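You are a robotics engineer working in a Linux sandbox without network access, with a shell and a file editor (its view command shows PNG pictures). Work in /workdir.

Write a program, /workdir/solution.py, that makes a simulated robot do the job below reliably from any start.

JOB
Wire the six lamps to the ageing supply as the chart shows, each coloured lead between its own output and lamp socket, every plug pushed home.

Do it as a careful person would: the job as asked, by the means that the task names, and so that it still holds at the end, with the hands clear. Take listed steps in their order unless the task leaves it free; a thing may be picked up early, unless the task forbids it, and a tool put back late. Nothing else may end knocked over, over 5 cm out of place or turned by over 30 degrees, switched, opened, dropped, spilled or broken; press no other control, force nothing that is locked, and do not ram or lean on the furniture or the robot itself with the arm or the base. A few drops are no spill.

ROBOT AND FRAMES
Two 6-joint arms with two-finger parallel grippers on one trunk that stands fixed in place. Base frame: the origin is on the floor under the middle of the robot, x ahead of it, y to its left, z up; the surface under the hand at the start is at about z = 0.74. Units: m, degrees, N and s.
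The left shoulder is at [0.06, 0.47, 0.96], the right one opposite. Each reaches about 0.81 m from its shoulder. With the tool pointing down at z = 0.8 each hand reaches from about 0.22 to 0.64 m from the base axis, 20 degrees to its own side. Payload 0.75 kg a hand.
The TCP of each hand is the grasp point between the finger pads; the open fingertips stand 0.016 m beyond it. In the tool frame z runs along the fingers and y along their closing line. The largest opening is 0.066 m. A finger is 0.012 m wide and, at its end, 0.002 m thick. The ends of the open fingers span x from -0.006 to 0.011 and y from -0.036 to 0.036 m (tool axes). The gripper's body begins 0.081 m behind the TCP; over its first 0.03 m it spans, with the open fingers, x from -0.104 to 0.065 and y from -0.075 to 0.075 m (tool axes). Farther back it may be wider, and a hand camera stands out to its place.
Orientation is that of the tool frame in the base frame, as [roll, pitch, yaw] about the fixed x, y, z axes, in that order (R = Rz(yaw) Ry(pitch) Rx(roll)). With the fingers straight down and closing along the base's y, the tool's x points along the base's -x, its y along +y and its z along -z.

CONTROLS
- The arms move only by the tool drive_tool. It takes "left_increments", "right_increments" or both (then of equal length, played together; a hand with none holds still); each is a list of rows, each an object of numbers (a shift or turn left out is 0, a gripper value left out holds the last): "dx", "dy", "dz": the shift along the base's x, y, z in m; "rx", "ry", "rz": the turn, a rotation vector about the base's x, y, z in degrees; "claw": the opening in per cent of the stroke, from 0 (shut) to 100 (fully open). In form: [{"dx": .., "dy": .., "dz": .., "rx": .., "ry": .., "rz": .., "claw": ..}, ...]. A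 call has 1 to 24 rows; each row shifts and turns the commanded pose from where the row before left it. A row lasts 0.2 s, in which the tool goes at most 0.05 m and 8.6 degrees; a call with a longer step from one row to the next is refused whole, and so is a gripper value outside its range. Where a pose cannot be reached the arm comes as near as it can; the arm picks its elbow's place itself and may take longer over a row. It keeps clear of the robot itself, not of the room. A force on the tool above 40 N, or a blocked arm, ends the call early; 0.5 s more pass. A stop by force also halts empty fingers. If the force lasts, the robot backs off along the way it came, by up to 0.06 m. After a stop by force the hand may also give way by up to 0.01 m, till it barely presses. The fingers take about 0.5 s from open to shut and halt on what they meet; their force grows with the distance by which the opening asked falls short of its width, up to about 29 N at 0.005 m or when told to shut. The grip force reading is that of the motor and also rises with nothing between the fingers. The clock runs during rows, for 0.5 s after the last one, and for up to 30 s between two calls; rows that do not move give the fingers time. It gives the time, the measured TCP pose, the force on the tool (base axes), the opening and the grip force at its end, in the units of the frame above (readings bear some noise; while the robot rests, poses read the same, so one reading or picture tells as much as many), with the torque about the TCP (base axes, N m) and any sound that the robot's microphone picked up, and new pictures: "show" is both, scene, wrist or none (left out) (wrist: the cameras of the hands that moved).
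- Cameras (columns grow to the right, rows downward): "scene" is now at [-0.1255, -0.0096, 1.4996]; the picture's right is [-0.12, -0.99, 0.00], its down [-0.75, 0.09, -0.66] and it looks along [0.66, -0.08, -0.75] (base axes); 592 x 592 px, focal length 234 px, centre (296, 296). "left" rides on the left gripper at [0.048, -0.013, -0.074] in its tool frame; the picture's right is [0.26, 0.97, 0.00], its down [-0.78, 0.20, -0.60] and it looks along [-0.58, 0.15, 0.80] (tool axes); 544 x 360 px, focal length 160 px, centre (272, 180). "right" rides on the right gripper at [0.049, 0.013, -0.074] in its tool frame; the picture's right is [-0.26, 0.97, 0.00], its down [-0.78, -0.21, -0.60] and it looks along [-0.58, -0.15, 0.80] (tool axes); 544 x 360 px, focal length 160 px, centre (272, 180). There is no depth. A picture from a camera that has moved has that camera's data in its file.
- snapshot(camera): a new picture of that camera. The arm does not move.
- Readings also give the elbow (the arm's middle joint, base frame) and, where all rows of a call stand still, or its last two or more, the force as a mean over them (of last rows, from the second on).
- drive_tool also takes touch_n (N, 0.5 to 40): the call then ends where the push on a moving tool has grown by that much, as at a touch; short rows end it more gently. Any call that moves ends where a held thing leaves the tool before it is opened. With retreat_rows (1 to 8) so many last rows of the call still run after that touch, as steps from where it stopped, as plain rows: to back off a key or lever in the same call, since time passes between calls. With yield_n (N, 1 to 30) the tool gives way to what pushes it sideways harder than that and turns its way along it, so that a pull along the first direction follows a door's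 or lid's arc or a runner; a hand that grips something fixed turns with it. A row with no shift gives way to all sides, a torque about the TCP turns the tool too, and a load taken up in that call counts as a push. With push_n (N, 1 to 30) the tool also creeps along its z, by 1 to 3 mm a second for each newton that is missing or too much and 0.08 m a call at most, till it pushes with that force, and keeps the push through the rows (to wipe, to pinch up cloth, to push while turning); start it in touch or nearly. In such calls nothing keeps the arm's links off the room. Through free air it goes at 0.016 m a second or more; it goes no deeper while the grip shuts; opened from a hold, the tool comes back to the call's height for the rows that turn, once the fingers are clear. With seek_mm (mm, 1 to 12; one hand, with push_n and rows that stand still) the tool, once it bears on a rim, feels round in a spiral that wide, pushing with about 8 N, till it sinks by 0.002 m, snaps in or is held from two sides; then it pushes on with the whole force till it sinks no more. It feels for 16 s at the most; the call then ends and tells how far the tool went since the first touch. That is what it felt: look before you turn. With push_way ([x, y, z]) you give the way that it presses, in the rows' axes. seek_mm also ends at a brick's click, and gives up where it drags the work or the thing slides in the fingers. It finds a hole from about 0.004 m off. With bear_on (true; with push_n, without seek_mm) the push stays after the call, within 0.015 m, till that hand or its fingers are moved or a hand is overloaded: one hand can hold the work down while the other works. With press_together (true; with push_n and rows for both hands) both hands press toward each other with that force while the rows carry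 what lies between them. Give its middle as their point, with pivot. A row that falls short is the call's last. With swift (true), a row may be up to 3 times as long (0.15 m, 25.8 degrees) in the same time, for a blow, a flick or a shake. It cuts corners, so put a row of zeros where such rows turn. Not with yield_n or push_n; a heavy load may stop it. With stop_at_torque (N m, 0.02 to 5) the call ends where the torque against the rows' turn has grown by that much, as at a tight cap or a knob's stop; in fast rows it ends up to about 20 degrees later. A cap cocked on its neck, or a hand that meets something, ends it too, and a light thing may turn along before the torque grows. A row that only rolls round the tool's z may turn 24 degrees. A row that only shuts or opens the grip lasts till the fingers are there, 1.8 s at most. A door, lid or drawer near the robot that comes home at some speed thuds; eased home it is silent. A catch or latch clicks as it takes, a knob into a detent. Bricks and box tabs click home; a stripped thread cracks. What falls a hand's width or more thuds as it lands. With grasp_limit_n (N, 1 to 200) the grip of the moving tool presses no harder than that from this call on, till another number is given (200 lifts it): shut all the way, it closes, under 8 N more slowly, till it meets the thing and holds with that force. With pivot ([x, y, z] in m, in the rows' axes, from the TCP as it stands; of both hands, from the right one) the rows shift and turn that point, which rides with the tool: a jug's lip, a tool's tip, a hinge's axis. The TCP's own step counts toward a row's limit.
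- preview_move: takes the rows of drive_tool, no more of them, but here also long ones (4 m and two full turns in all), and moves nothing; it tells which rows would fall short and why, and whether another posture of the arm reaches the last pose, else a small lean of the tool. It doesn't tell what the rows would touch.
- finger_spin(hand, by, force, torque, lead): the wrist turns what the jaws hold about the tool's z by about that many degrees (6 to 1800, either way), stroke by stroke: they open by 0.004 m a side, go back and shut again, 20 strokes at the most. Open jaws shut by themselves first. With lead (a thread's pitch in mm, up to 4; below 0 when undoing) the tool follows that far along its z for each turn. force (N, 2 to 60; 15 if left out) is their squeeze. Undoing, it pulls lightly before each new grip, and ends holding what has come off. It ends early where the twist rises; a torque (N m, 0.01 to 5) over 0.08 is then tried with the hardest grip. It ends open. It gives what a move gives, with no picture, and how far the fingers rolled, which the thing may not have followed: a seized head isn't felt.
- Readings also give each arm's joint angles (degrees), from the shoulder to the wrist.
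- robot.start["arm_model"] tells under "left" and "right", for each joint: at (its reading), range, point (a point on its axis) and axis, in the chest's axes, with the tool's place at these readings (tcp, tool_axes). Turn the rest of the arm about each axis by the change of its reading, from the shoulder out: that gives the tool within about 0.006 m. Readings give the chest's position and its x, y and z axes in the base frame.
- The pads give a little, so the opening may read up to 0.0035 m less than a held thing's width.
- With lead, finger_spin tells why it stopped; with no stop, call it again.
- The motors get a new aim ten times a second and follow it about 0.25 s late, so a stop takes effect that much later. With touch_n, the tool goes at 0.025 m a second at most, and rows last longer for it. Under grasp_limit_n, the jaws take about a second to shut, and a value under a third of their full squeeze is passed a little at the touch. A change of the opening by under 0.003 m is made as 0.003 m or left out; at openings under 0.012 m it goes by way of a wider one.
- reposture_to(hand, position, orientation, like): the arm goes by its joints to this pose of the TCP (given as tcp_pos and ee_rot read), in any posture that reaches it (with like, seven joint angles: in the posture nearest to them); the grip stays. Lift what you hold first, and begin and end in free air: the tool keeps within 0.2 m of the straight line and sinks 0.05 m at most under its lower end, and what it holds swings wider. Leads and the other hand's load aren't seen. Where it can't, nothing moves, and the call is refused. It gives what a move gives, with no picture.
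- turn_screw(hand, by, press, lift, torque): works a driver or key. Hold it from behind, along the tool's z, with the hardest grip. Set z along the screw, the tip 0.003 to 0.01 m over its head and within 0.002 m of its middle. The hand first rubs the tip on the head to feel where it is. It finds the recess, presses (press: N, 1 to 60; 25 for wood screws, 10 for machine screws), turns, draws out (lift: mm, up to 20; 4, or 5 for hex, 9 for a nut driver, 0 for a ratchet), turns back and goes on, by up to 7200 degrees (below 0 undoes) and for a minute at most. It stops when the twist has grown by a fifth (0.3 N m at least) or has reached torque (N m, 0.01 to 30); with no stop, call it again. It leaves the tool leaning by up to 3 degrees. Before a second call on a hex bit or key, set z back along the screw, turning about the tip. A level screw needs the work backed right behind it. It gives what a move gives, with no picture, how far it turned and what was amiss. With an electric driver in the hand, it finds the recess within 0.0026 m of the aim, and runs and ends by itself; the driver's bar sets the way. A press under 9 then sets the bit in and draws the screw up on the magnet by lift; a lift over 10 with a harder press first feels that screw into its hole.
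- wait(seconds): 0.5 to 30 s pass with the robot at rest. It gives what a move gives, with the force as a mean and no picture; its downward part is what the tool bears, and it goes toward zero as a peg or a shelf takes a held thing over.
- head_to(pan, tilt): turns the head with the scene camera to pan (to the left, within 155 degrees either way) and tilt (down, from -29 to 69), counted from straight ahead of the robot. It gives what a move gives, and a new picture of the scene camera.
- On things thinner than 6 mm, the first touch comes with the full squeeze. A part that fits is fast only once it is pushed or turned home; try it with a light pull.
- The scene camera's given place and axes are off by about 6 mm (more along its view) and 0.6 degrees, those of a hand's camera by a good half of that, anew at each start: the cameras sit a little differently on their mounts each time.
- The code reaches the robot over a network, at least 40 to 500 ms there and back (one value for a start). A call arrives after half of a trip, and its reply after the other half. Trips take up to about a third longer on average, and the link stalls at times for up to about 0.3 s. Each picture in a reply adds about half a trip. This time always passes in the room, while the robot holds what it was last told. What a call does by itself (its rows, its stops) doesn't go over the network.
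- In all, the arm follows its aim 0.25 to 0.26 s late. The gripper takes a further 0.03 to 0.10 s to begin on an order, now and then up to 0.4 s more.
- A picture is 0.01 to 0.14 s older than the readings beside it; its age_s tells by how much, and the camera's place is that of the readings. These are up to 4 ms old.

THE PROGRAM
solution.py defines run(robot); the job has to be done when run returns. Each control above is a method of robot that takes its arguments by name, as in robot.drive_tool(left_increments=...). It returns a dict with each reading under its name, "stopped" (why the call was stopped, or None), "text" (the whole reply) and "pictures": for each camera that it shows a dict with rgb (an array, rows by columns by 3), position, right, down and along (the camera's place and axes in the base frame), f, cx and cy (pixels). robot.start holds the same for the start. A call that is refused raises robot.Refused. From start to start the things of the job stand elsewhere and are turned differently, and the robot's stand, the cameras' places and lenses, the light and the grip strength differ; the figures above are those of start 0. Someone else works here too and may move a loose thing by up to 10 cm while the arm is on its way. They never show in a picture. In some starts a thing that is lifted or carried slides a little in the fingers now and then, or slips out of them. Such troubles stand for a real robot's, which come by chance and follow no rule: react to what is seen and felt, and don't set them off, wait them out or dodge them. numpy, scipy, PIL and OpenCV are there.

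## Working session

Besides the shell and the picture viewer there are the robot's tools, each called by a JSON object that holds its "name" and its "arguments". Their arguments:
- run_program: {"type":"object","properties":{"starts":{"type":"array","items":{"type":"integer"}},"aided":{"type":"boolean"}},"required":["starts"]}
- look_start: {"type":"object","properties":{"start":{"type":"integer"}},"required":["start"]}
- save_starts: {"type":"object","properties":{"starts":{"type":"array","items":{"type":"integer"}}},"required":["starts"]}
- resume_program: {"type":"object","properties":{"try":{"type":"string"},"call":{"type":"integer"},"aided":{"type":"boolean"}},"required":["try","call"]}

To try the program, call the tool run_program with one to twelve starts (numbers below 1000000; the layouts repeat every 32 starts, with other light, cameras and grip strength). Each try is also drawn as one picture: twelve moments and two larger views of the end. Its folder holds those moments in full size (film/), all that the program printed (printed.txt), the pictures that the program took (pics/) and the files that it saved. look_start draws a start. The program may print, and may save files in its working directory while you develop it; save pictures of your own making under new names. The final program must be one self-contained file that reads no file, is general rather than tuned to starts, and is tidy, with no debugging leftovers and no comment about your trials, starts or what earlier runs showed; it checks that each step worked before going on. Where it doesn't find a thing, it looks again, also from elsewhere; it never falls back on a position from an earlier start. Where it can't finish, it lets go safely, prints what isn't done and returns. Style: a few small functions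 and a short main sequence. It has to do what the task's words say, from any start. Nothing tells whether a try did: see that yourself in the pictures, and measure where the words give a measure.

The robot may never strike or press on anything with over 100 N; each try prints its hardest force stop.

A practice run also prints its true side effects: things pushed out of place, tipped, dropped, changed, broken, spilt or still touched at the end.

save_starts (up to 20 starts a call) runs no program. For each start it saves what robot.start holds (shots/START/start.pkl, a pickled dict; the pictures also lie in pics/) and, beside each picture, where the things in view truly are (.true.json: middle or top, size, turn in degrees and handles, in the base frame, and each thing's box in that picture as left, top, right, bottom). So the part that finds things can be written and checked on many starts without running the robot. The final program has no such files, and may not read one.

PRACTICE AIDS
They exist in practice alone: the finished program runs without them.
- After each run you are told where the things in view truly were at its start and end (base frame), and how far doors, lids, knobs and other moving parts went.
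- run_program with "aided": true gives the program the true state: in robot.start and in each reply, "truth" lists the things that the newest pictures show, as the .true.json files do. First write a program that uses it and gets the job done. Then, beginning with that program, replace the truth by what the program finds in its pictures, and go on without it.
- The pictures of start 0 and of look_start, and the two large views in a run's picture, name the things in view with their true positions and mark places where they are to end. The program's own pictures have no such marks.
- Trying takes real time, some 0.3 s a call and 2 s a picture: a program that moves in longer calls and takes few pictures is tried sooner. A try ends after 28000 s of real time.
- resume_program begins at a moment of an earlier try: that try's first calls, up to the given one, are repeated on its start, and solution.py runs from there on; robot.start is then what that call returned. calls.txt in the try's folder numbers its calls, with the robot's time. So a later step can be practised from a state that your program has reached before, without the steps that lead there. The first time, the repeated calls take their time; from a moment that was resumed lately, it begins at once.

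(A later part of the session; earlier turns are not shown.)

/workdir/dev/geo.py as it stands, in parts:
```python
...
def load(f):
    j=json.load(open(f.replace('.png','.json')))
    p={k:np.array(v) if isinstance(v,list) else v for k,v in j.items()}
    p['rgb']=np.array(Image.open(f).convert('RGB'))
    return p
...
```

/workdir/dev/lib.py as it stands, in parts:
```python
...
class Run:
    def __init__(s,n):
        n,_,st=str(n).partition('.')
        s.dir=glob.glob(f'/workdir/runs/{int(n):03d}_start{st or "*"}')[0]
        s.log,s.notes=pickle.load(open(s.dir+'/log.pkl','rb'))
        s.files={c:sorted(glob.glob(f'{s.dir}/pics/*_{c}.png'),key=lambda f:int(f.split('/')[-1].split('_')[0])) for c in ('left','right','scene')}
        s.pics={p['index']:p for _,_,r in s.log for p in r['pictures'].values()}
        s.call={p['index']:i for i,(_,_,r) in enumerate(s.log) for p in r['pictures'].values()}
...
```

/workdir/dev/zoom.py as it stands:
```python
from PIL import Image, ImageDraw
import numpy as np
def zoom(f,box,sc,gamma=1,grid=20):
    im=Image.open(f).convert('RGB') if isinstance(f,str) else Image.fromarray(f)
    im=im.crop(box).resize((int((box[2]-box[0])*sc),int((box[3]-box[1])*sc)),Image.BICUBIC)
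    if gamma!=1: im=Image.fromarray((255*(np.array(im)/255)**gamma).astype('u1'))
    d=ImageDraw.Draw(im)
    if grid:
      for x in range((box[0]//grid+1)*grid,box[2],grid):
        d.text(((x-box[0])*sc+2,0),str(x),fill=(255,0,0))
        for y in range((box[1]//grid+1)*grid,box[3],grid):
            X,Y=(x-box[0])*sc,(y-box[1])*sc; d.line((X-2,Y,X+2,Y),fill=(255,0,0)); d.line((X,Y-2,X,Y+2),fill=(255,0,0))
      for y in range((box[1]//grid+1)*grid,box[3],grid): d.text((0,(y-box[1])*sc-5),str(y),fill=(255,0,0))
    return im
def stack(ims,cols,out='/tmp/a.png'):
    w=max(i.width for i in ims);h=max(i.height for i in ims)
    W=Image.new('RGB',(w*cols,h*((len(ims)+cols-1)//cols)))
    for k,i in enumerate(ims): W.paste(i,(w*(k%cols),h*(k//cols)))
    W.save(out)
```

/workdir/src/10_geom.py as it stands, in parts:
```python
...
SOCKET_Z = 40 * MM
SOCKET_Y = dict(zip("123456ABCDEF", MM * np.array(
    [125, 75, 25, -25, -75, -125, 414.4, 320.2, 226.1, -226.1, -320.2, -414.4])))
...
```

{"name": "run_program", "arguments": {"starts": [1,30,13,23,29,14], "aided": true}}

```text
start 1: the program ran to its end; ended at 854 s after 706 calls; force stops 0; side effects: none; picture: runs/018_start1/film.png
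truly, at the start (base frame, m): red lead middle [0.327, 0.009, 0.743]; red plug middle [0.278, 0.138, 0.746], turned -99.0 degrees; red plug middle [0.327, 0.147, 0.746], turned -53.0 degrees; yellow lead middle [0.388, 0.156, 0.743]; yellow plug middle [0.363, 0.293, 0.746], turned -123.0 degrees; yellow plug middle [0.413, 0.293, 0.746], turned -101.0 degrees; green lead middle [0.369, -0.155, 0.746]; green plug middle [0.385, -0.278, 0.746], turned -121.0 degrees; green plug middle [0.435, -0.281, 0.746], turned 174.0 degrees; blue lead middle [0.277, 0.208, 0.743]; blue plug middle [0.235, 0.34, 0.746], turned -40.0 degrees; blue plug middle [0.284, 0.346, 0.746], turned -125.0 degrees; white lead middle [0.379, -0.218, 0.743]; white plug middle [0.347, -0.353, 0.746], turned -108.0 degrees; white plug middle [0.397, -0.355, 0.746], turned -76.0 degrees; orange lead middle [0.442, 0.028, 0.744]
truly, at the end (base frame, m): red lead middle [0.355, 0.206, 0.759]; red plug middle [0.48, 0.125, 0.78], turned -53.0 degrees; yellow lead middle [0.384, 0.241, 0.758]; yellow plug middle [0.481, 0.414, 0.78], turned 90.0 degrees; yellow plug middle [0.481, 0.075, 0.78], turned -60.0 degrees; green lead middle [0.384, -0.125, 0.772]; green plug middle [0.48, -0.226, 0.78], turned 90.0 degrees; green plug middle [0.48, 0.024, 0.781], turned -68.0 degrees; blue lead middle [0.363, 0.103, 0.756]; blue plug middle [0.481, 0.226, 0.78], turned -78.0 degrees; white lead middle [0.392, -0.234, 0.761]; white plug middle [0.48, -0.413, 0.78], turned -156.0 degrees; white plug middle [0.481, -0.075, 0.78], turned 124.0 degrees; orange lead middle [0.377, -0.175, 0.766]; orange plug middle [0.408, -0.139, 0.747], turned 14.0 degrees; orange plug middle [0.481, -0.32, 0.78], turned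 100.0 degrees
orange lead, socket E: no loose orange plug was found
orange lead, socket E: no loose orange plug was found
orange lead, socket E: no loose orange plug was found
orange lead, socket E: no orange plug lies there
orange lead, socket E: no loose orange plug was found
orange lead, socket E: no loose orange plug was found
orange lead, socket E: no orange plug lies there
missing []

start 30: the program ran to its end; ended at 1205 s after 866 calls; force stops 0; side effects: none; picture: runs/018_start30/film.png
truly, at the start (base frame, m): red lead middle [0.32, 0.085, 0.743]; red plug middle [0.274, 0.216, 0.746], turned -105.0 degrees; red plug middle [0.323, 0.224, 0.746], turned -54.0 degrees; yellow lead middle [0.462, 0.228, 0.743]; yellow plug middle [0.423, 0.355, 0.746], turned -77.0 degrees; yellow plug middle [0.47, 0.37, 0.746], turned -2.0 degrees; green lead middle [0.317, -0.372, 0.743]; green plug middle [0.343, -0.509, 0.746], turned -89.0 degrees; green plug middle [0.389, -0.491, 0.746], turned -47.0 degrees; blue lead middle [0.354, 0.331, 0.743]; blue plug middle [0.33, 0.468, 0.746], turned -48.0 degrees; blue plug middle [0.38, 0.467, 0.746], turned -133.0 degrees; white lead middle [0.394, -0.206, 0.743]; white plug middle [0.375, -0.288, 0.746], turned -63.0 degrees; white plug middle [0.422, -0.306, 0.746], turned -34.0 degrees; orange lead middle [0.41, -0.074, 0.743]
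truly, at the end (base frame, m): red lead middle [0.354, 0.221, 0.758]; red plug middle [0.481, 0.32, 0.78], turned 81.0 degrees; red plug middle [0.48, 0.125, 0.779], turned -49.0 degrees; yellow lead middle [0.412, 0.228, 0.76]; yellow plug middle [0.48, 0.075, 0.78], turned -11.0 degrees; yellow plug middle [0.481, 0.414, 0.78], turned 90.0 degrees; green lead middle [0.361, -0.105, 0.76]; green plug middle [0.481, -0.226, 0.78], turned 7.0 degrees; blue lead middle [0.362, 0.104, 0.759]; blue plug middle [0.481, 0.226, 0.78], turned -80.0 degrees; blue plug middle [0.48, -0.024, 0.78], turned -110.0 degrees; white lead middle [0.367, -0.304, 0.761]; white plug middle [0.445, -0.269, 0.749], turned -66.0 degrees; white plug middle [0.481, -0.414, 0.78], turned 90.0 degrees; orange lead middle [0.363, -0.259, 0.752]; orange plug middle [0.452, -0.323, 0.748], turned -70.0 degrees
yellow lead, socket 2: there is no room to grip the yellow cable
yellow lead, socket 2: there is no room to grip the yellow cable
yellow lead, socket A: the fingers hold 24 mm
orange lead, socket 6: the orange plug has slipped out
orange lead, socket E: the fingers hold 25 mm
orange lead, socket E: the fingers hold 23 mm
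missing []

start 13: the program ran to its end; ended at 753 s after 684 calls; force stops 0; side effects: none; picture: runs/018_start13/film.png
truly, at the start (base frame, m): red lead middle [0.414, -0.172, 0.743]; red plug middle [0.325, -0.066, 0.746], turned -84.0 degrees; red plug middle [0.368, -0.041, 0.746], turned -33.0 degrees; yellow lead middle [0.416, 0.101, 0.744]; yellow plug middle [0.369, 0.234, 0.746], turned 161.0 degrees; yellow plug middle [0.391, 0.23, 0.747], turned -69.0 degrees; green lead middle [0.399, -0.423, 0.743]; green plug middle [0.332, -0.545, 0.746], turned -128.0 degrees; green plug middle [0.38, -0.561, 0.746], turned -86.0 degrees; blue lead middle [0.347, 0.274, 0.743]; blue plug middle [0.39, 0.402, 0.746], turned -82.0 degrees; blue plug middle [0.436, 0.382, 0.746], turned -44.0 degrees; white lead middle [0.508, -0.247, 0.743]; white plug middle [0.48, -0.372, 0.746], turned -110.0 degrees; white plug middle [0.527, -0.389, 0.746], turned -134.0 degrees; orange lead middle [0.454, 0.068, 0.743]
truly, at the end (base frame, m): red lead middle [0.436, 0.136, 0.759]; red plug middle [0.531, 0.22, 0.78], turned -78.0 degrees; red plug middle [0.53, 0.025, 0.78], turned 91.0 degrees; yellow lead middle [0.473, 0.093, 0.758]; yellow plug middle [0.527, 0.311, 0.78], turned 86.0 degrees; yellow plug middle [0.493, -0.137, 0.751], turned 44.0 degrees; green lead middle [0.437, -0.226, 0.768]; green plug middle [0.531, -0.326, 0.78], turned -84.0 degrees; green plug middle [0.531, -0.075, 0.78], turned 86.0 degrees; blue lead middle [0.416, 0.008, 0.755]; blue plug middle [0.531, 0.126, 0.78], turned 23.0 degrees; blue plug middle [0.531, -0.125, 0.78], turned 17.0 degrees; white lead middle [0.434, -0.346, 0.755]; white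 plug middle [0.531, -0.514, 0.78], turned -92.0 degrees; white plug middle [0.53, -0.175, 0.779], turned -159.0 degrees; orange lead middle [0.477, -0.24, 0.766]
orange lead, socket E: stopped in row 1 (right hand): the arm was blocked; the commanded pose is now the measured one
missing []

start 23: the program ran to its end; ended at 967 s after 835 calls; force stops 1, the hardest at 40 N; side effects: none; picture: runs/018_start23/film.png
truly, at the start (base frame, m): red lead middle [0.422, -0.091, 0.745]; red plug middle [0.367, 0.038, 0.746], turned -82.0 degrees; red plug middle [0.425, 0.048, 0.746], turned -107.0 degrees; yellow lead middle [0.439, 0.202, 0.755]; yellow plug middle [0.391, 0.318, 0.747], turned -150.0 degrees; yellow plug middle [0.457, 0.345, 0.746], turned 174.0 degrees; green lead middle [0.258, -0.219, 0.743]; green plug middle [0.227, -0.354, 0.746], turned -112.0 degrees; green plug middle [0.277, -0.356, 0.746], turned -71.0 degrees; blue lead middle [0.311, 0.414, 0.743]; blue plug middle [0.325, 0.552, 0.746], turned -64.0 degrees; blue plug middle [0.373, 0.538, 0.746], turned -149.0 degrees; white lead middle [0.412, -0.173, 0.743]; white plug middle [0.407, -0.312, 0.746], turned -56.0 degrees; white plug middle [0.456, -0.303, 0.746], turned -137.0 degrees; orange lead middle [0.454, 0.128, 0.751]
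truly, at the end (base frame, m): red lead middle [0.386, 0.297, 0.769]; red plug middle [0.48, 0.37, 0.78], turned 84.0 degrees; red plug middle [0.48, 0.176, 0.779], turned -55.0 degrees; yellow lead middle [0.387, 0.284, 0.763]; yellow plug middle [0.48, 0.464, 0.78], turned 90.0 degrees; yellow plug middle [0.481, 0.125, 0.78], turned 91.0 degrees; green lead middle [0.393, -0.029, 0.767]; green plug middle [0.48, -0.175, 0.78], turned 172.0 degrees; blue lead middle [0.371, 0.124, 0.759]; blue plug middle [0.481, 0.276, 0.78], turned -83.0 degrees; white lead middle [0.385, -0.195, 0.758]; white plug middle [0.481, -0.364, 0.78], turned 89.0 degrees; white plug middle [0.481, -0.025, 0.78], turned 103.0 degrees; orange lead middle [0.383, 0.039, 0.768]; orange plug middle [0.361, 0.044, 0.752], turned 66.0 degrees; orange plug middle [0.48, -0.075, 0.78], turned 91.0 degrees
orange lead, socket E: no orange plug lies there
orange lead, socket E: no orange plug lies there
orange lead, socket E: no loose orange plug was found
orange lead, socket E: no orange plug lies there
orange lead, socket E: the orange cable is not there
green lead, socket 3: stopped in row 2 (right hand): the force on the tool passed its limit at 40 N (the readings are from after the stop); the commanded pose is now the measured one
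green lead, socket D: the fingers hold 24 mm
green lead, socket D: no loose green plug was found
orange lead, socket E: no orange plug lies there
orange lead, socket E: no loose orange plug was found
orange lead, socket E: no orange plug lies there
orange lead, socket E: no orange plug lies there
orange lead, socket E: the orange cable is not there
orange lead, socket E: no orange plug lies there
missing ['E']

start 29: the program ran to its end; ended at 1013 s after 787 calls; force stops 2, the hardest at 40 N; side effects: none; picture: runs/018_start29/film.png
truly, at the start (base frame, m): red lead middle [0.309, -0.062, 0.743]; red plug middle [0.231, 0.05, 0.746], turned -65.0 degrees; red plug middle [0.273, 0.074, 0.746], turned 116.0 degrees; yellow lead middle [0.338, 0.192, 0.743]; yellow plug middle [0.359, 0.33, 0.746], turned 156.0 degrees; yellow plug middle [0.406, 0.313, 0.746], turned -108.0 degrees; green lead middle [0.237, -0.185, 0.744]; green plug middle [0.262, -0.319, 0.746], turned -129.0 degrees; blue lead middle [0.263, 0.32, 0.743]; blue plug middle [0.281, 0.458, 0.746], turned -65.0 degrees; blue plug middle [0.329, 0.443, 0.746], turned -150.0 degrees; white lead middle [0.269, -0.129, 0.744]; white plug middle [0.315, -0.263, 0.746], turned 19.0 degrees; white plug middle [0.35, -0.235, 0.746], turned 18.0 degrees; orange lead middle [0.356, 0.094, 0.745]; orange plug middle [0.363, -0.046, 0.746], turned -53.0 degrees
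truly, at the end (base frame, m): red lead middle [0.432, 0.268, 0.768]; red plug middle [0.481, 0.37, 0.78], turned 89.0 degrees; red plug middle [0.48, 0.175, 0.78], turned -21.0 degrees; yellow lead middle [0.388, 0.298, 0.758]; yellow plug middle [0.481, 0.464, 0.78], turned 89.0 degrees; yellow plug middle [0.481, 0.125, 0.78], turned 82.0 degrees; green lead middle [0.341, -0.19, 0.76]; green plug middle [0.481, -0.176, 0.78], turned 90.0 degrees; blue lead middle [0.362, 0.15, 0.759]; blue plug middle [0.481, 0.276, 0.78], turned 76.0 degrees; blue plug middle [0.481, 0.025, 0.78], turned 78.0 degrees; white lead middle [0.382, -0.194, 0.761]; white plug middle [0.481, -0.364, 0.78], turned 90.0 degrees; white plug middle [0.481, -0.025, 0.78], turned -109.0 degrees; orange lead middle [0.381, -0.152, 0.759]; orange plug middle [0.48, -0.075, 0.78], turned -140.0 degrees
orange lead, socket 6: stopped in row 2 (left hand): the force on the tool passed its limit at 40 N (the readings are from after the stop); the commanded pose is now the measured one
orange lead, socket 6: stopped in row 1 (right hand): the force on the tool passed its limit at 40 N (the readings are from after the stop); the commanded pose is now the measured one
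missing []

start 14: the program ran to its end; ended at 2019 s after 1194 calls; force stops 0; side effects: none; picture: runs/018_start14/film.png
truly, at the start (base frame, m): red lead middle [0.25, -0.167, 0.743]; red plug middle [0.215, -0.033, 0.746], turned -110.0 degrees; red plug middle [0.265, -0.029, 0.746], turned -59.0 degrees; yellow lead middle [0.374, 0.28, 0.743]; yellow plug middle [0.391, 0.417, 0.746], turned 102.0 degrees; yellow plug middle [0.439, 0.403, 0.746], turned 169.0 degrees; green lead middle [0.331, -0.361, 0.743]; green plug middle [0.344, -0.499, 0.746], turned -94.0 degrees; green plug middle [0.392, -0.485, 0.746], turned -52.0 degrees; blue lead middle [0.349, 0.17, 0.744]; blue plug middle [0.385, 0.304, 0.746], turned -119.0 degrees; blue plug middle [0.43, 0.282, 0.746], turned 162.0 degrees; white lead middle [0.441, -0.208, 0.743]; white plug middle [0.372, -0.325, 0.746], turned -133.0 degrees; white plug middle [0.417, -0.347, 0.746], turned -117.0 degrees; orange lead middle [0.454, 0.126, 0.743]
truly, at the end (base frame, m): yellow lead middle [0.39, 0.228, 0.762]; yellow plug middle [0.48, 0.414, 0.78], turned 91.0 degrees; yellow plug middle [0.481, 0.075, 0.78], turned -59.0 degrees; green lead middle [0.361, -0.103, 0.76]; green plug middle [0.481, -0.226, 0.78], turned 26.0 degrees; green plug middle [0.48, 0.024, 0.78], turned -82.0 degrees; blue lead middle [0.376, 0.119, 0.763]; blue plug middle [0.481, 0.226, 0.78], turned 116.0 degrees; blue plug middle [0.48, -0.024, 0.78], turned -99.0 degrees; white lead middle [0.393, -0.245, 0.757]; white plug middle [0.481, -0.414, 0.78], turned 80.0 degrees; white plug middle [0.481, -0.075, 0.78], turned -129.0 degrees; orange lead middle [0.372, -0.217, 0.759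]; orange plug middle [0.48, -0.125, 0.78], turned -121.0 degrees; orange plug middle [0.481, -0.32, 0.779], turned 115.0 degrees; sample lamp middle [0.545, 0.414, 0.848], turned 90.0 degrees
red lead, socket 1: no loose red plug was found
red lead, socket 1: no loose red plug was found
red lead, socket 1: no loose red plug was found
red lead, socket 1: no loose red plug was found
red lead, socket 1: no loose red plug was found
red lead, socket B: no loose red plug was found
red lead, socket B: no loose red plug was found
red lead, socket B: no loose red plug was found
red lead, socket B: no loose red plug was found
red lead, socket B: no loose red plug was found
red lead, socket B: no loose red plug was found
orange lead, socket E: no orange plug lies there
orange lead, socket E: no orange plug lies there
orange lead, socket E: no loose orange plug was found
orange lead, socket E: no orange plug lies there
orange lead, socket E: the fingers hold 0 mm
red lead, socket 1: no loose red plug was found
red lead, socket 1: no loose red plug was found
red lead, socket 1: no loose red plug was found
red lead, socket 1: no loose red plug was found
red lead, socket 1: no loose red plug was found
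red lead, socket 1: no loose red plug was found
red lead, socket B: no loose red plug was found
red lead, socket B: no loose red plug was found
red lead, socket B: no loose red plug was found
red lead, socket B: no loose red plug was found
red lead, socket B: no loose red plug was found
red lead, socket B: no loose red plug was found
missing ['1', 'B']
```

```bash
cd /workdir/dev && cat > sumr.py <<'E'
"""sumr.py RUN : one line of events per start"""
import sys,glob,pickle,re,numpy as np
SY=dict(zip("123456ABCDEF",[125,75,25,-25,-75,-125,414.4,320.2,226.1,-226.1,-320.2,-414.4]))
CH=dict(zip("123456BADCFE",2*["red","yellow","green","blue","white","orange"]))
n,_,st=sys.argv[1].partition('.')
for d in sorted(glob.glob(f'/workdir/runs/{int(n):03d}_start{st or "*"}')):
    try: log,notes=pickle.load(open(d+'/log.pkl','rb'))
    except Exception as e: print(d,'no log'); continue
    ev=[]
    for l in open(d+'/dev.txt'):
        m=re.match(r'\[(\d+)\] (\S+) ?(.*)',l)
        if not m: continue
        i,k,r=int(m[1]),m[2],m[3]
        if k=='=====':
            p=r.split(); ev.append((i,f'| {p[0][0]}{p[1]}' if p[2]=='0' else ';'))
        elif k=='TROUBLE': ev.append((i,f'T{i}:'+' '.join(w for w in r.split() if w not in('the','plug','there','was','is','in') and w not in CH.values())[:22].replace(' ','_')))
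        elif k=='touch': ev.append((i,f'miss{i}'))
        elif k=='lay': ev.append((i,f'lay{i}'))
        elif k=='tug' and not r.startswith('by'): ev.append((i,f'tug{i}'))
        elif k=='high' and r=='True': ev.append((i,'hi'))
        elif k=='closed':
            w=float(r.split(']')[1].split()[0])*1000
            if w>13: ev.append((i,f'w{w:.0f}'))
        elif k=='seated':
            x=float(r.split('[')[1].split()[0]); s=float(r.split()[-1])
            if x<-1.2 or s<0.6: ev.append((i,f'seat{i}{r[0]}({x},{s})'))
        elif k=='EVENT': ev.append((i,f'{r}@{i}'))
    ev+=[(i,f'POP{i}') for i,(_,_,r) in enumerate(log) if 'pop' in r.get('heard','')]
    ev+=[(i,f'{r["heard"]}{i}') for i,(_,_,r) in enumerate(log) if r.get('heard','snap') not in('snap','pop')]
    ev.sort(key=lambda e:e[0])
    print(d.split('_')[-1],len(log),'calls:',' '.join(e for _,e in ev))
E
python3 sumr.py 18
```

```text
start1 707 calls: | y2 | yA | w5 | wF seat191F(-1.6,0.96) | r1 hi seat2291(-1.3,0.94) | rB hi | o6 | oE T330:no_loose_found ; T357:no_loose_found ; T384:no_loose_found ; T391:no_lies ; T418:no_loose_found ; T445:no_loose_found | b4 | bC | g3 | gD | oE tug631 POP642 ; T657:no_lies ; seat704E(-1.4,0.93)
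start13 685 calls: | y2 hi | yA hi | w5 tug106 ; seat1585(-2.2,0.89) | wF hi | r1 | rB miss295 miss312 miss328 miss345 miss362 lay364 ; | o6 | oE T470:stopped_row_1_(right_h POP472 ; | b4 lay526 ; | bC | g3 | gD
start14 1195 calls: | y2 | yA | w5 POP132 seat1525(-1.6,0.94) | wF lay167 ; | r1 hi lay229 ; thud, thud236 T260:no_loose_found ; T287:no_loose_found ; T314:no_loose_found ; T341:no_loose_found ; T368:no_loose_found | rB T395:no_loose_found ; T422:no_loose_found ; T449:no_loose_found ; T476:no_loose_found ; T503:no_loose_found ; T530:no_loose_found | o6 lay550 ; seat5966(-1.6,0.94) | oE T601:no_lies ; T608:no_lies ; T635:no_loose_found ; T642:no_lies ; tug649 T660:fingers_hold_0_mm ; miss694 seat717E(-1.4,0.9) | b4 | bC | g3 | gD | r1 T893:no_loose_found ; T920:no_loose_found ; T947:no_loose_found ; T974:no_loose_found ; T1001:no_loose_found ; T1028:no_loose_found | rB T1055:no_loose_found ; T1082:no_loose_found ; T1109:no_loose_found ; T1136:no_loose_found ; T1163:no_loose_found ; T1190:no_loose_found
start23 836 calls: | y2 w13 | yA | w5 | wF miss171 | r1 seat2321(-1.7,0.96) | rB | o6 | oE lay321 ; T333:no_lies ; T340:no_lies ; T367:no_loose_found ; T374:no_lies ; tug381 T384:cable_not | b4 | bC hi | g3 T494:stopped_row_2_(right_h POP495 ; | gD w24 T566:fingers_hold_24_mm ; T593:no_loose_found ; hi miss635 miss653 miss670 miss688 lay690 ; tug701 ; seat753D(-1.7,0.92) | oE T758:no_lies ; T785:no_loose_found ; T792:no_lies ; T799:no_lies ; tug806 T809:cable_not ; T831:no_lies
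start29 788 calls: | y2 | yA seat99A(-1.4,0.93) | w5 | wF miss166 | r1 seat2331(-1.6,0.89) | rB miss290 lay293 ; seat338B(-1.3,0.69) | o6 T371:stopped_row_2_(left_ha ; T409:stopped_row_1_(right_h POP410 ; | oE miss499 miss517 miss535 miss553 miss570 lay572 ; miss609 | b4 | bC | g3 POP745 seat7473(0.0,0.0) | gD
start30 867 calls: | y2 T27:no_room_to_grip_cable ; T32:no_room_to_grip_cable ; seat822(-1.6,0.94) | yA w24 T105:fingers_hold_24_mm ; | w5 lay166 ; miss203 | wF | r1 seat3061(-1.4,0.95) | rB | o6 miss374 miss393 miss411 miss428 miss445 lay447 ; miss485 T491:has_slipped_out ; | oE lay559 POP560 pop, pop560 ; hi w25 T592:fingers_hold_25_mm ; hi w23 T606:fingers_hold_23_mm ; tug613 ; | b4 | bC | g3 | gD
```

```bash
cd /workdir && cat > dev/seg.sh <<'E'
#!/bin/bash
# seg.sh RUN START from to [exclude regex]
f=$(ls -d /workdir/runs/$(printf %03d $1)_start$2)/dev.txt
awk -v a=$3 -v b=$4 '{n=substr($1,2)+0; if(n>=a&&n<=b)print}' $f | grep -Ev "${5:- cal | creep}" | sed 's/  */ /g; s/\[ /[/g' | cut -c1-190
E
chmod +x dev/seg.sh; dev/seg.sh 18 13 262 330 "xxxx"; cd dev; python3 - <<'E'
from lib import *
R=Run('18.13')
for i in (295,312,328,345):
    print(i,[(t['centre'],t['tilt']) for t in R.log[i][2]['truth'] if t['name']=='red plug'])
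E
```

```text
[263] found red 1.09[-282 95 120] 0.59[-97 82 67] 0.56[-76 100 52] 0.50[-30 121 22]
[263] pick left (30, 21, 0) True [-282.5 95.3 6.5 0. 0. 120. ]
[267] cal left 19 0 0 False [0. 0. 0.] [0. 0. 0.]
[267] sight 0.94[-285. 93.9 7.5 -4.6 -2.6 124.2]
[269] cal left 20 0 0 False [0. 0. 0.] [0. 0. 0.]
[269] sight 0.93[-285.2 93.7 7.6 -2.5 -0.2 124.4]
[269] high False
[270] creep [0.57 1.08 14.89]
[271] creep [-0.33 0.2 14.53]
[272] creep [0.43 -1.13 13.91]
[273] creep [1.14 -3.59 12.33]
[274] creep [0.9 -1.99 3.19]
[275] closed [-0.9 1.99 -3.19] 0.0118 [3.4 -3.8 5.8]
[277] cal left 21 0 0 False [0. 0. 0.] [0. 0. 0.]
[277] held [0.7 0.3 2.8 0.9 -2.8 0.4] 0.8 at [-290.8 91. 50.5 -4.9 1.9 155. ]
[280] cal left 22 102 89 True [-0.16 0.11 -0.08] [0.08 -0.03 -0.02]
[280] held [0.8 -0.5 2.4 1.4 -0.2 -0.9] 0.79 at [-81.5 317.7 66.6 3.3 4.9 -1.6]
[282] creep [-6.99 -1. -0.02]
[283] creep [-0.26 -0.57 -0.02]
[284] cal left 23 84 79 True [0.04 -0.18 0.46] [-0.01 -0.05 -0.01]
[284] held [0.9 -0.8 2.6 0.6 -0.7 -1.5] 0.76 at [-32.1 319.1 40.7 -1.1 -0.5 -0.6]
[285] creep [-13.34 0.09 -0.29]
[286] creep [-10. -0.56 -0.57]
[287] creep [-5.76 -0.42 -0.07]
[288] creep [-0.38 -1.41 0.38]
[289] creep [-0.98 -1.54 0.16]
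[290] creep [-0.83 -1.79 -0.17]
[291] push 3 [-11.5 318.7 39.6 -1. -0.2 -0.7] [-15.4 4.7 7.5] 
[292] push 3 [-11.4 318.5 39.2 -1.1 -0.2 -0.7] [-17.2 6.3 8.8] 
[293] push 6 [-11.1 318.7 38.3 -1. -0.2 -0.9] [-20.7 6.2 9.6] 
[294] push 9 [-10.8 319. 37.7 -0.9 -0. -0.6] [-24.7 6.9 8. ] 
[295] cal left 24 107 66 True [-0.04 -0.5 0.27] [0.01 0.01 -0. ]
[295] held [1.3 0.2 4.6 -0.3 -7.9 0.1] 0.78 at [-10.5 319.6 39.9 -1.8 -7.2 1. ]
[295] touch [-0.61 319.75 41.16] [1. 0. -0.47]
[298] cal left 25 83 67 True [-0.28 0.25 -0.47] [0.07 0.04 -0.05]
[298] held [1.9 0.7 4.5 -0.4 -8.1 0.9] 0.73 at [-55.5 322.7 41.6 -2.3 -8.6 1.6]
[300] creep [-8.24 0.64 -0.71]
[301] creep [-0.6 -0.13 -0.26]
[302] cal left 26 78 70 True [0.46 0.1 0.92] [-0.02 -0.09 0.05]
[302] held [1.8 0.5 4.8 0.9 -9.9 0.2] 0.94 at [-32. 319.9 41.2 1.4 -1.2 -0.5]
[303] creep [-12.75 -0.19 0.18]
[304] creep [-9.05 0.08 -0.3 ]
[305] creep [-4.31 -0.93 0.2 ]
[306] creep [-0.64 0.06 -0.02]
[307] push 3 [-11.1 319.6 41. 1.2 -1.3 -0.4] [-12.6 5.6 4.1] 
[308] push 3 [-10.1 319.8 40.7 1.4 -1.1 -0.4] [-17.8 7.4 6.7] 
[309] push 3 [-9.9 319.7 40.5 1.5 -0.9 -0.3] [-19.1 7.7 7.6] 
[310] push 6 [-9. 319.8 40.6 1.6 -1. -0.4] [-18.2 5.9 5.3] 
[311] push 9 [-8.5 319.9 40.3 1.5 -1. -0.4] [-25.6 8.3 7.4] 
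[312] cal left 27 107 76 True [-0.09 -0.36 0.31] [-0.01 -0.03 0.03]
[312] held [1.8 0.6 5.4 1.7 -12.6 0.3] 0.91 at [-8.6 319.7 41.2 2.2 -3.7 -0.4]
[312] touch [1.4 319.66 41.87] [1. 0. -0.64]
[315] cal left 28 75 60 True [-0.09 0.2 -0.48] [0.04 0.04 0.01]
[315] held [0.5 0.7 5.7 1.6 -9.6 1.1] 0.69 at [-59.4 320.1 42.6 1.9 -1.7 0.7]
[317] creep [-7.86 0.11 -0.36]
[318] creep [0.08 0.3 -0.67]
[319] cal left 29 82 77 True [0.34 0.06 0.48] [-0.01 -0.05 0.02]
[319] held [0.5 0.5 5.8 1.8 -9.7 0.7] 0.84 at [-31.5 320.3 40. 0.2 0.3 -0.4]
[320] creep [-13.21 -0.53 -0. ]
[321] creep [-8.35 -0.65 0.78]
[322] creep [-4.05 0.21 -0.03]
[323] creep [0.03 0.04 0.1 ]
[324] push 3 [-13.2 320.5 40.1 0. 0.4 -0.7] [-11.1 4.6 6. ] 
[325] push 6 [-11.2 320.1 40.4 0.3 0.1 -0.7] [-14.3 4.6 3.4] 
[326] push 6 [-10.8 320.1 40.3 0.4 0.2 -0.7] [-21.8 7.3 5.7] 
[327] push 9 [-10.4 320.1 39.9 0.4 0.4 -0.6] [-23.5 6.9 7.6] 
[328] cal left 30 110 87 True [-0.26 -0.46 0.34] [-0. -0.02 -0.01]
[328] held [0.6 0.3 6.6 2.2 -12.1 0.3] 0.9 at [-10.5 319.4 41. 0.7 -2. -0.9]
[328] touch [-0.47 319.25 41.36] [1. 0. -0.66]
295 [([0.524, 0.22, 0.776], 101), ([0.53, 0.024, 0.78], 90)]
312 [([0.525, 0.22, 0.778], 96), ([0.53, 0.024, 0.78], 90)]
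328 [([0.524, 0.22, 0.778], 98), ([0.53, 0.024, 0.78], 90)]
345 [([0.524, 0.22, 0.777], 98), ([0.53, 0.024, 0.78], 90)]
```

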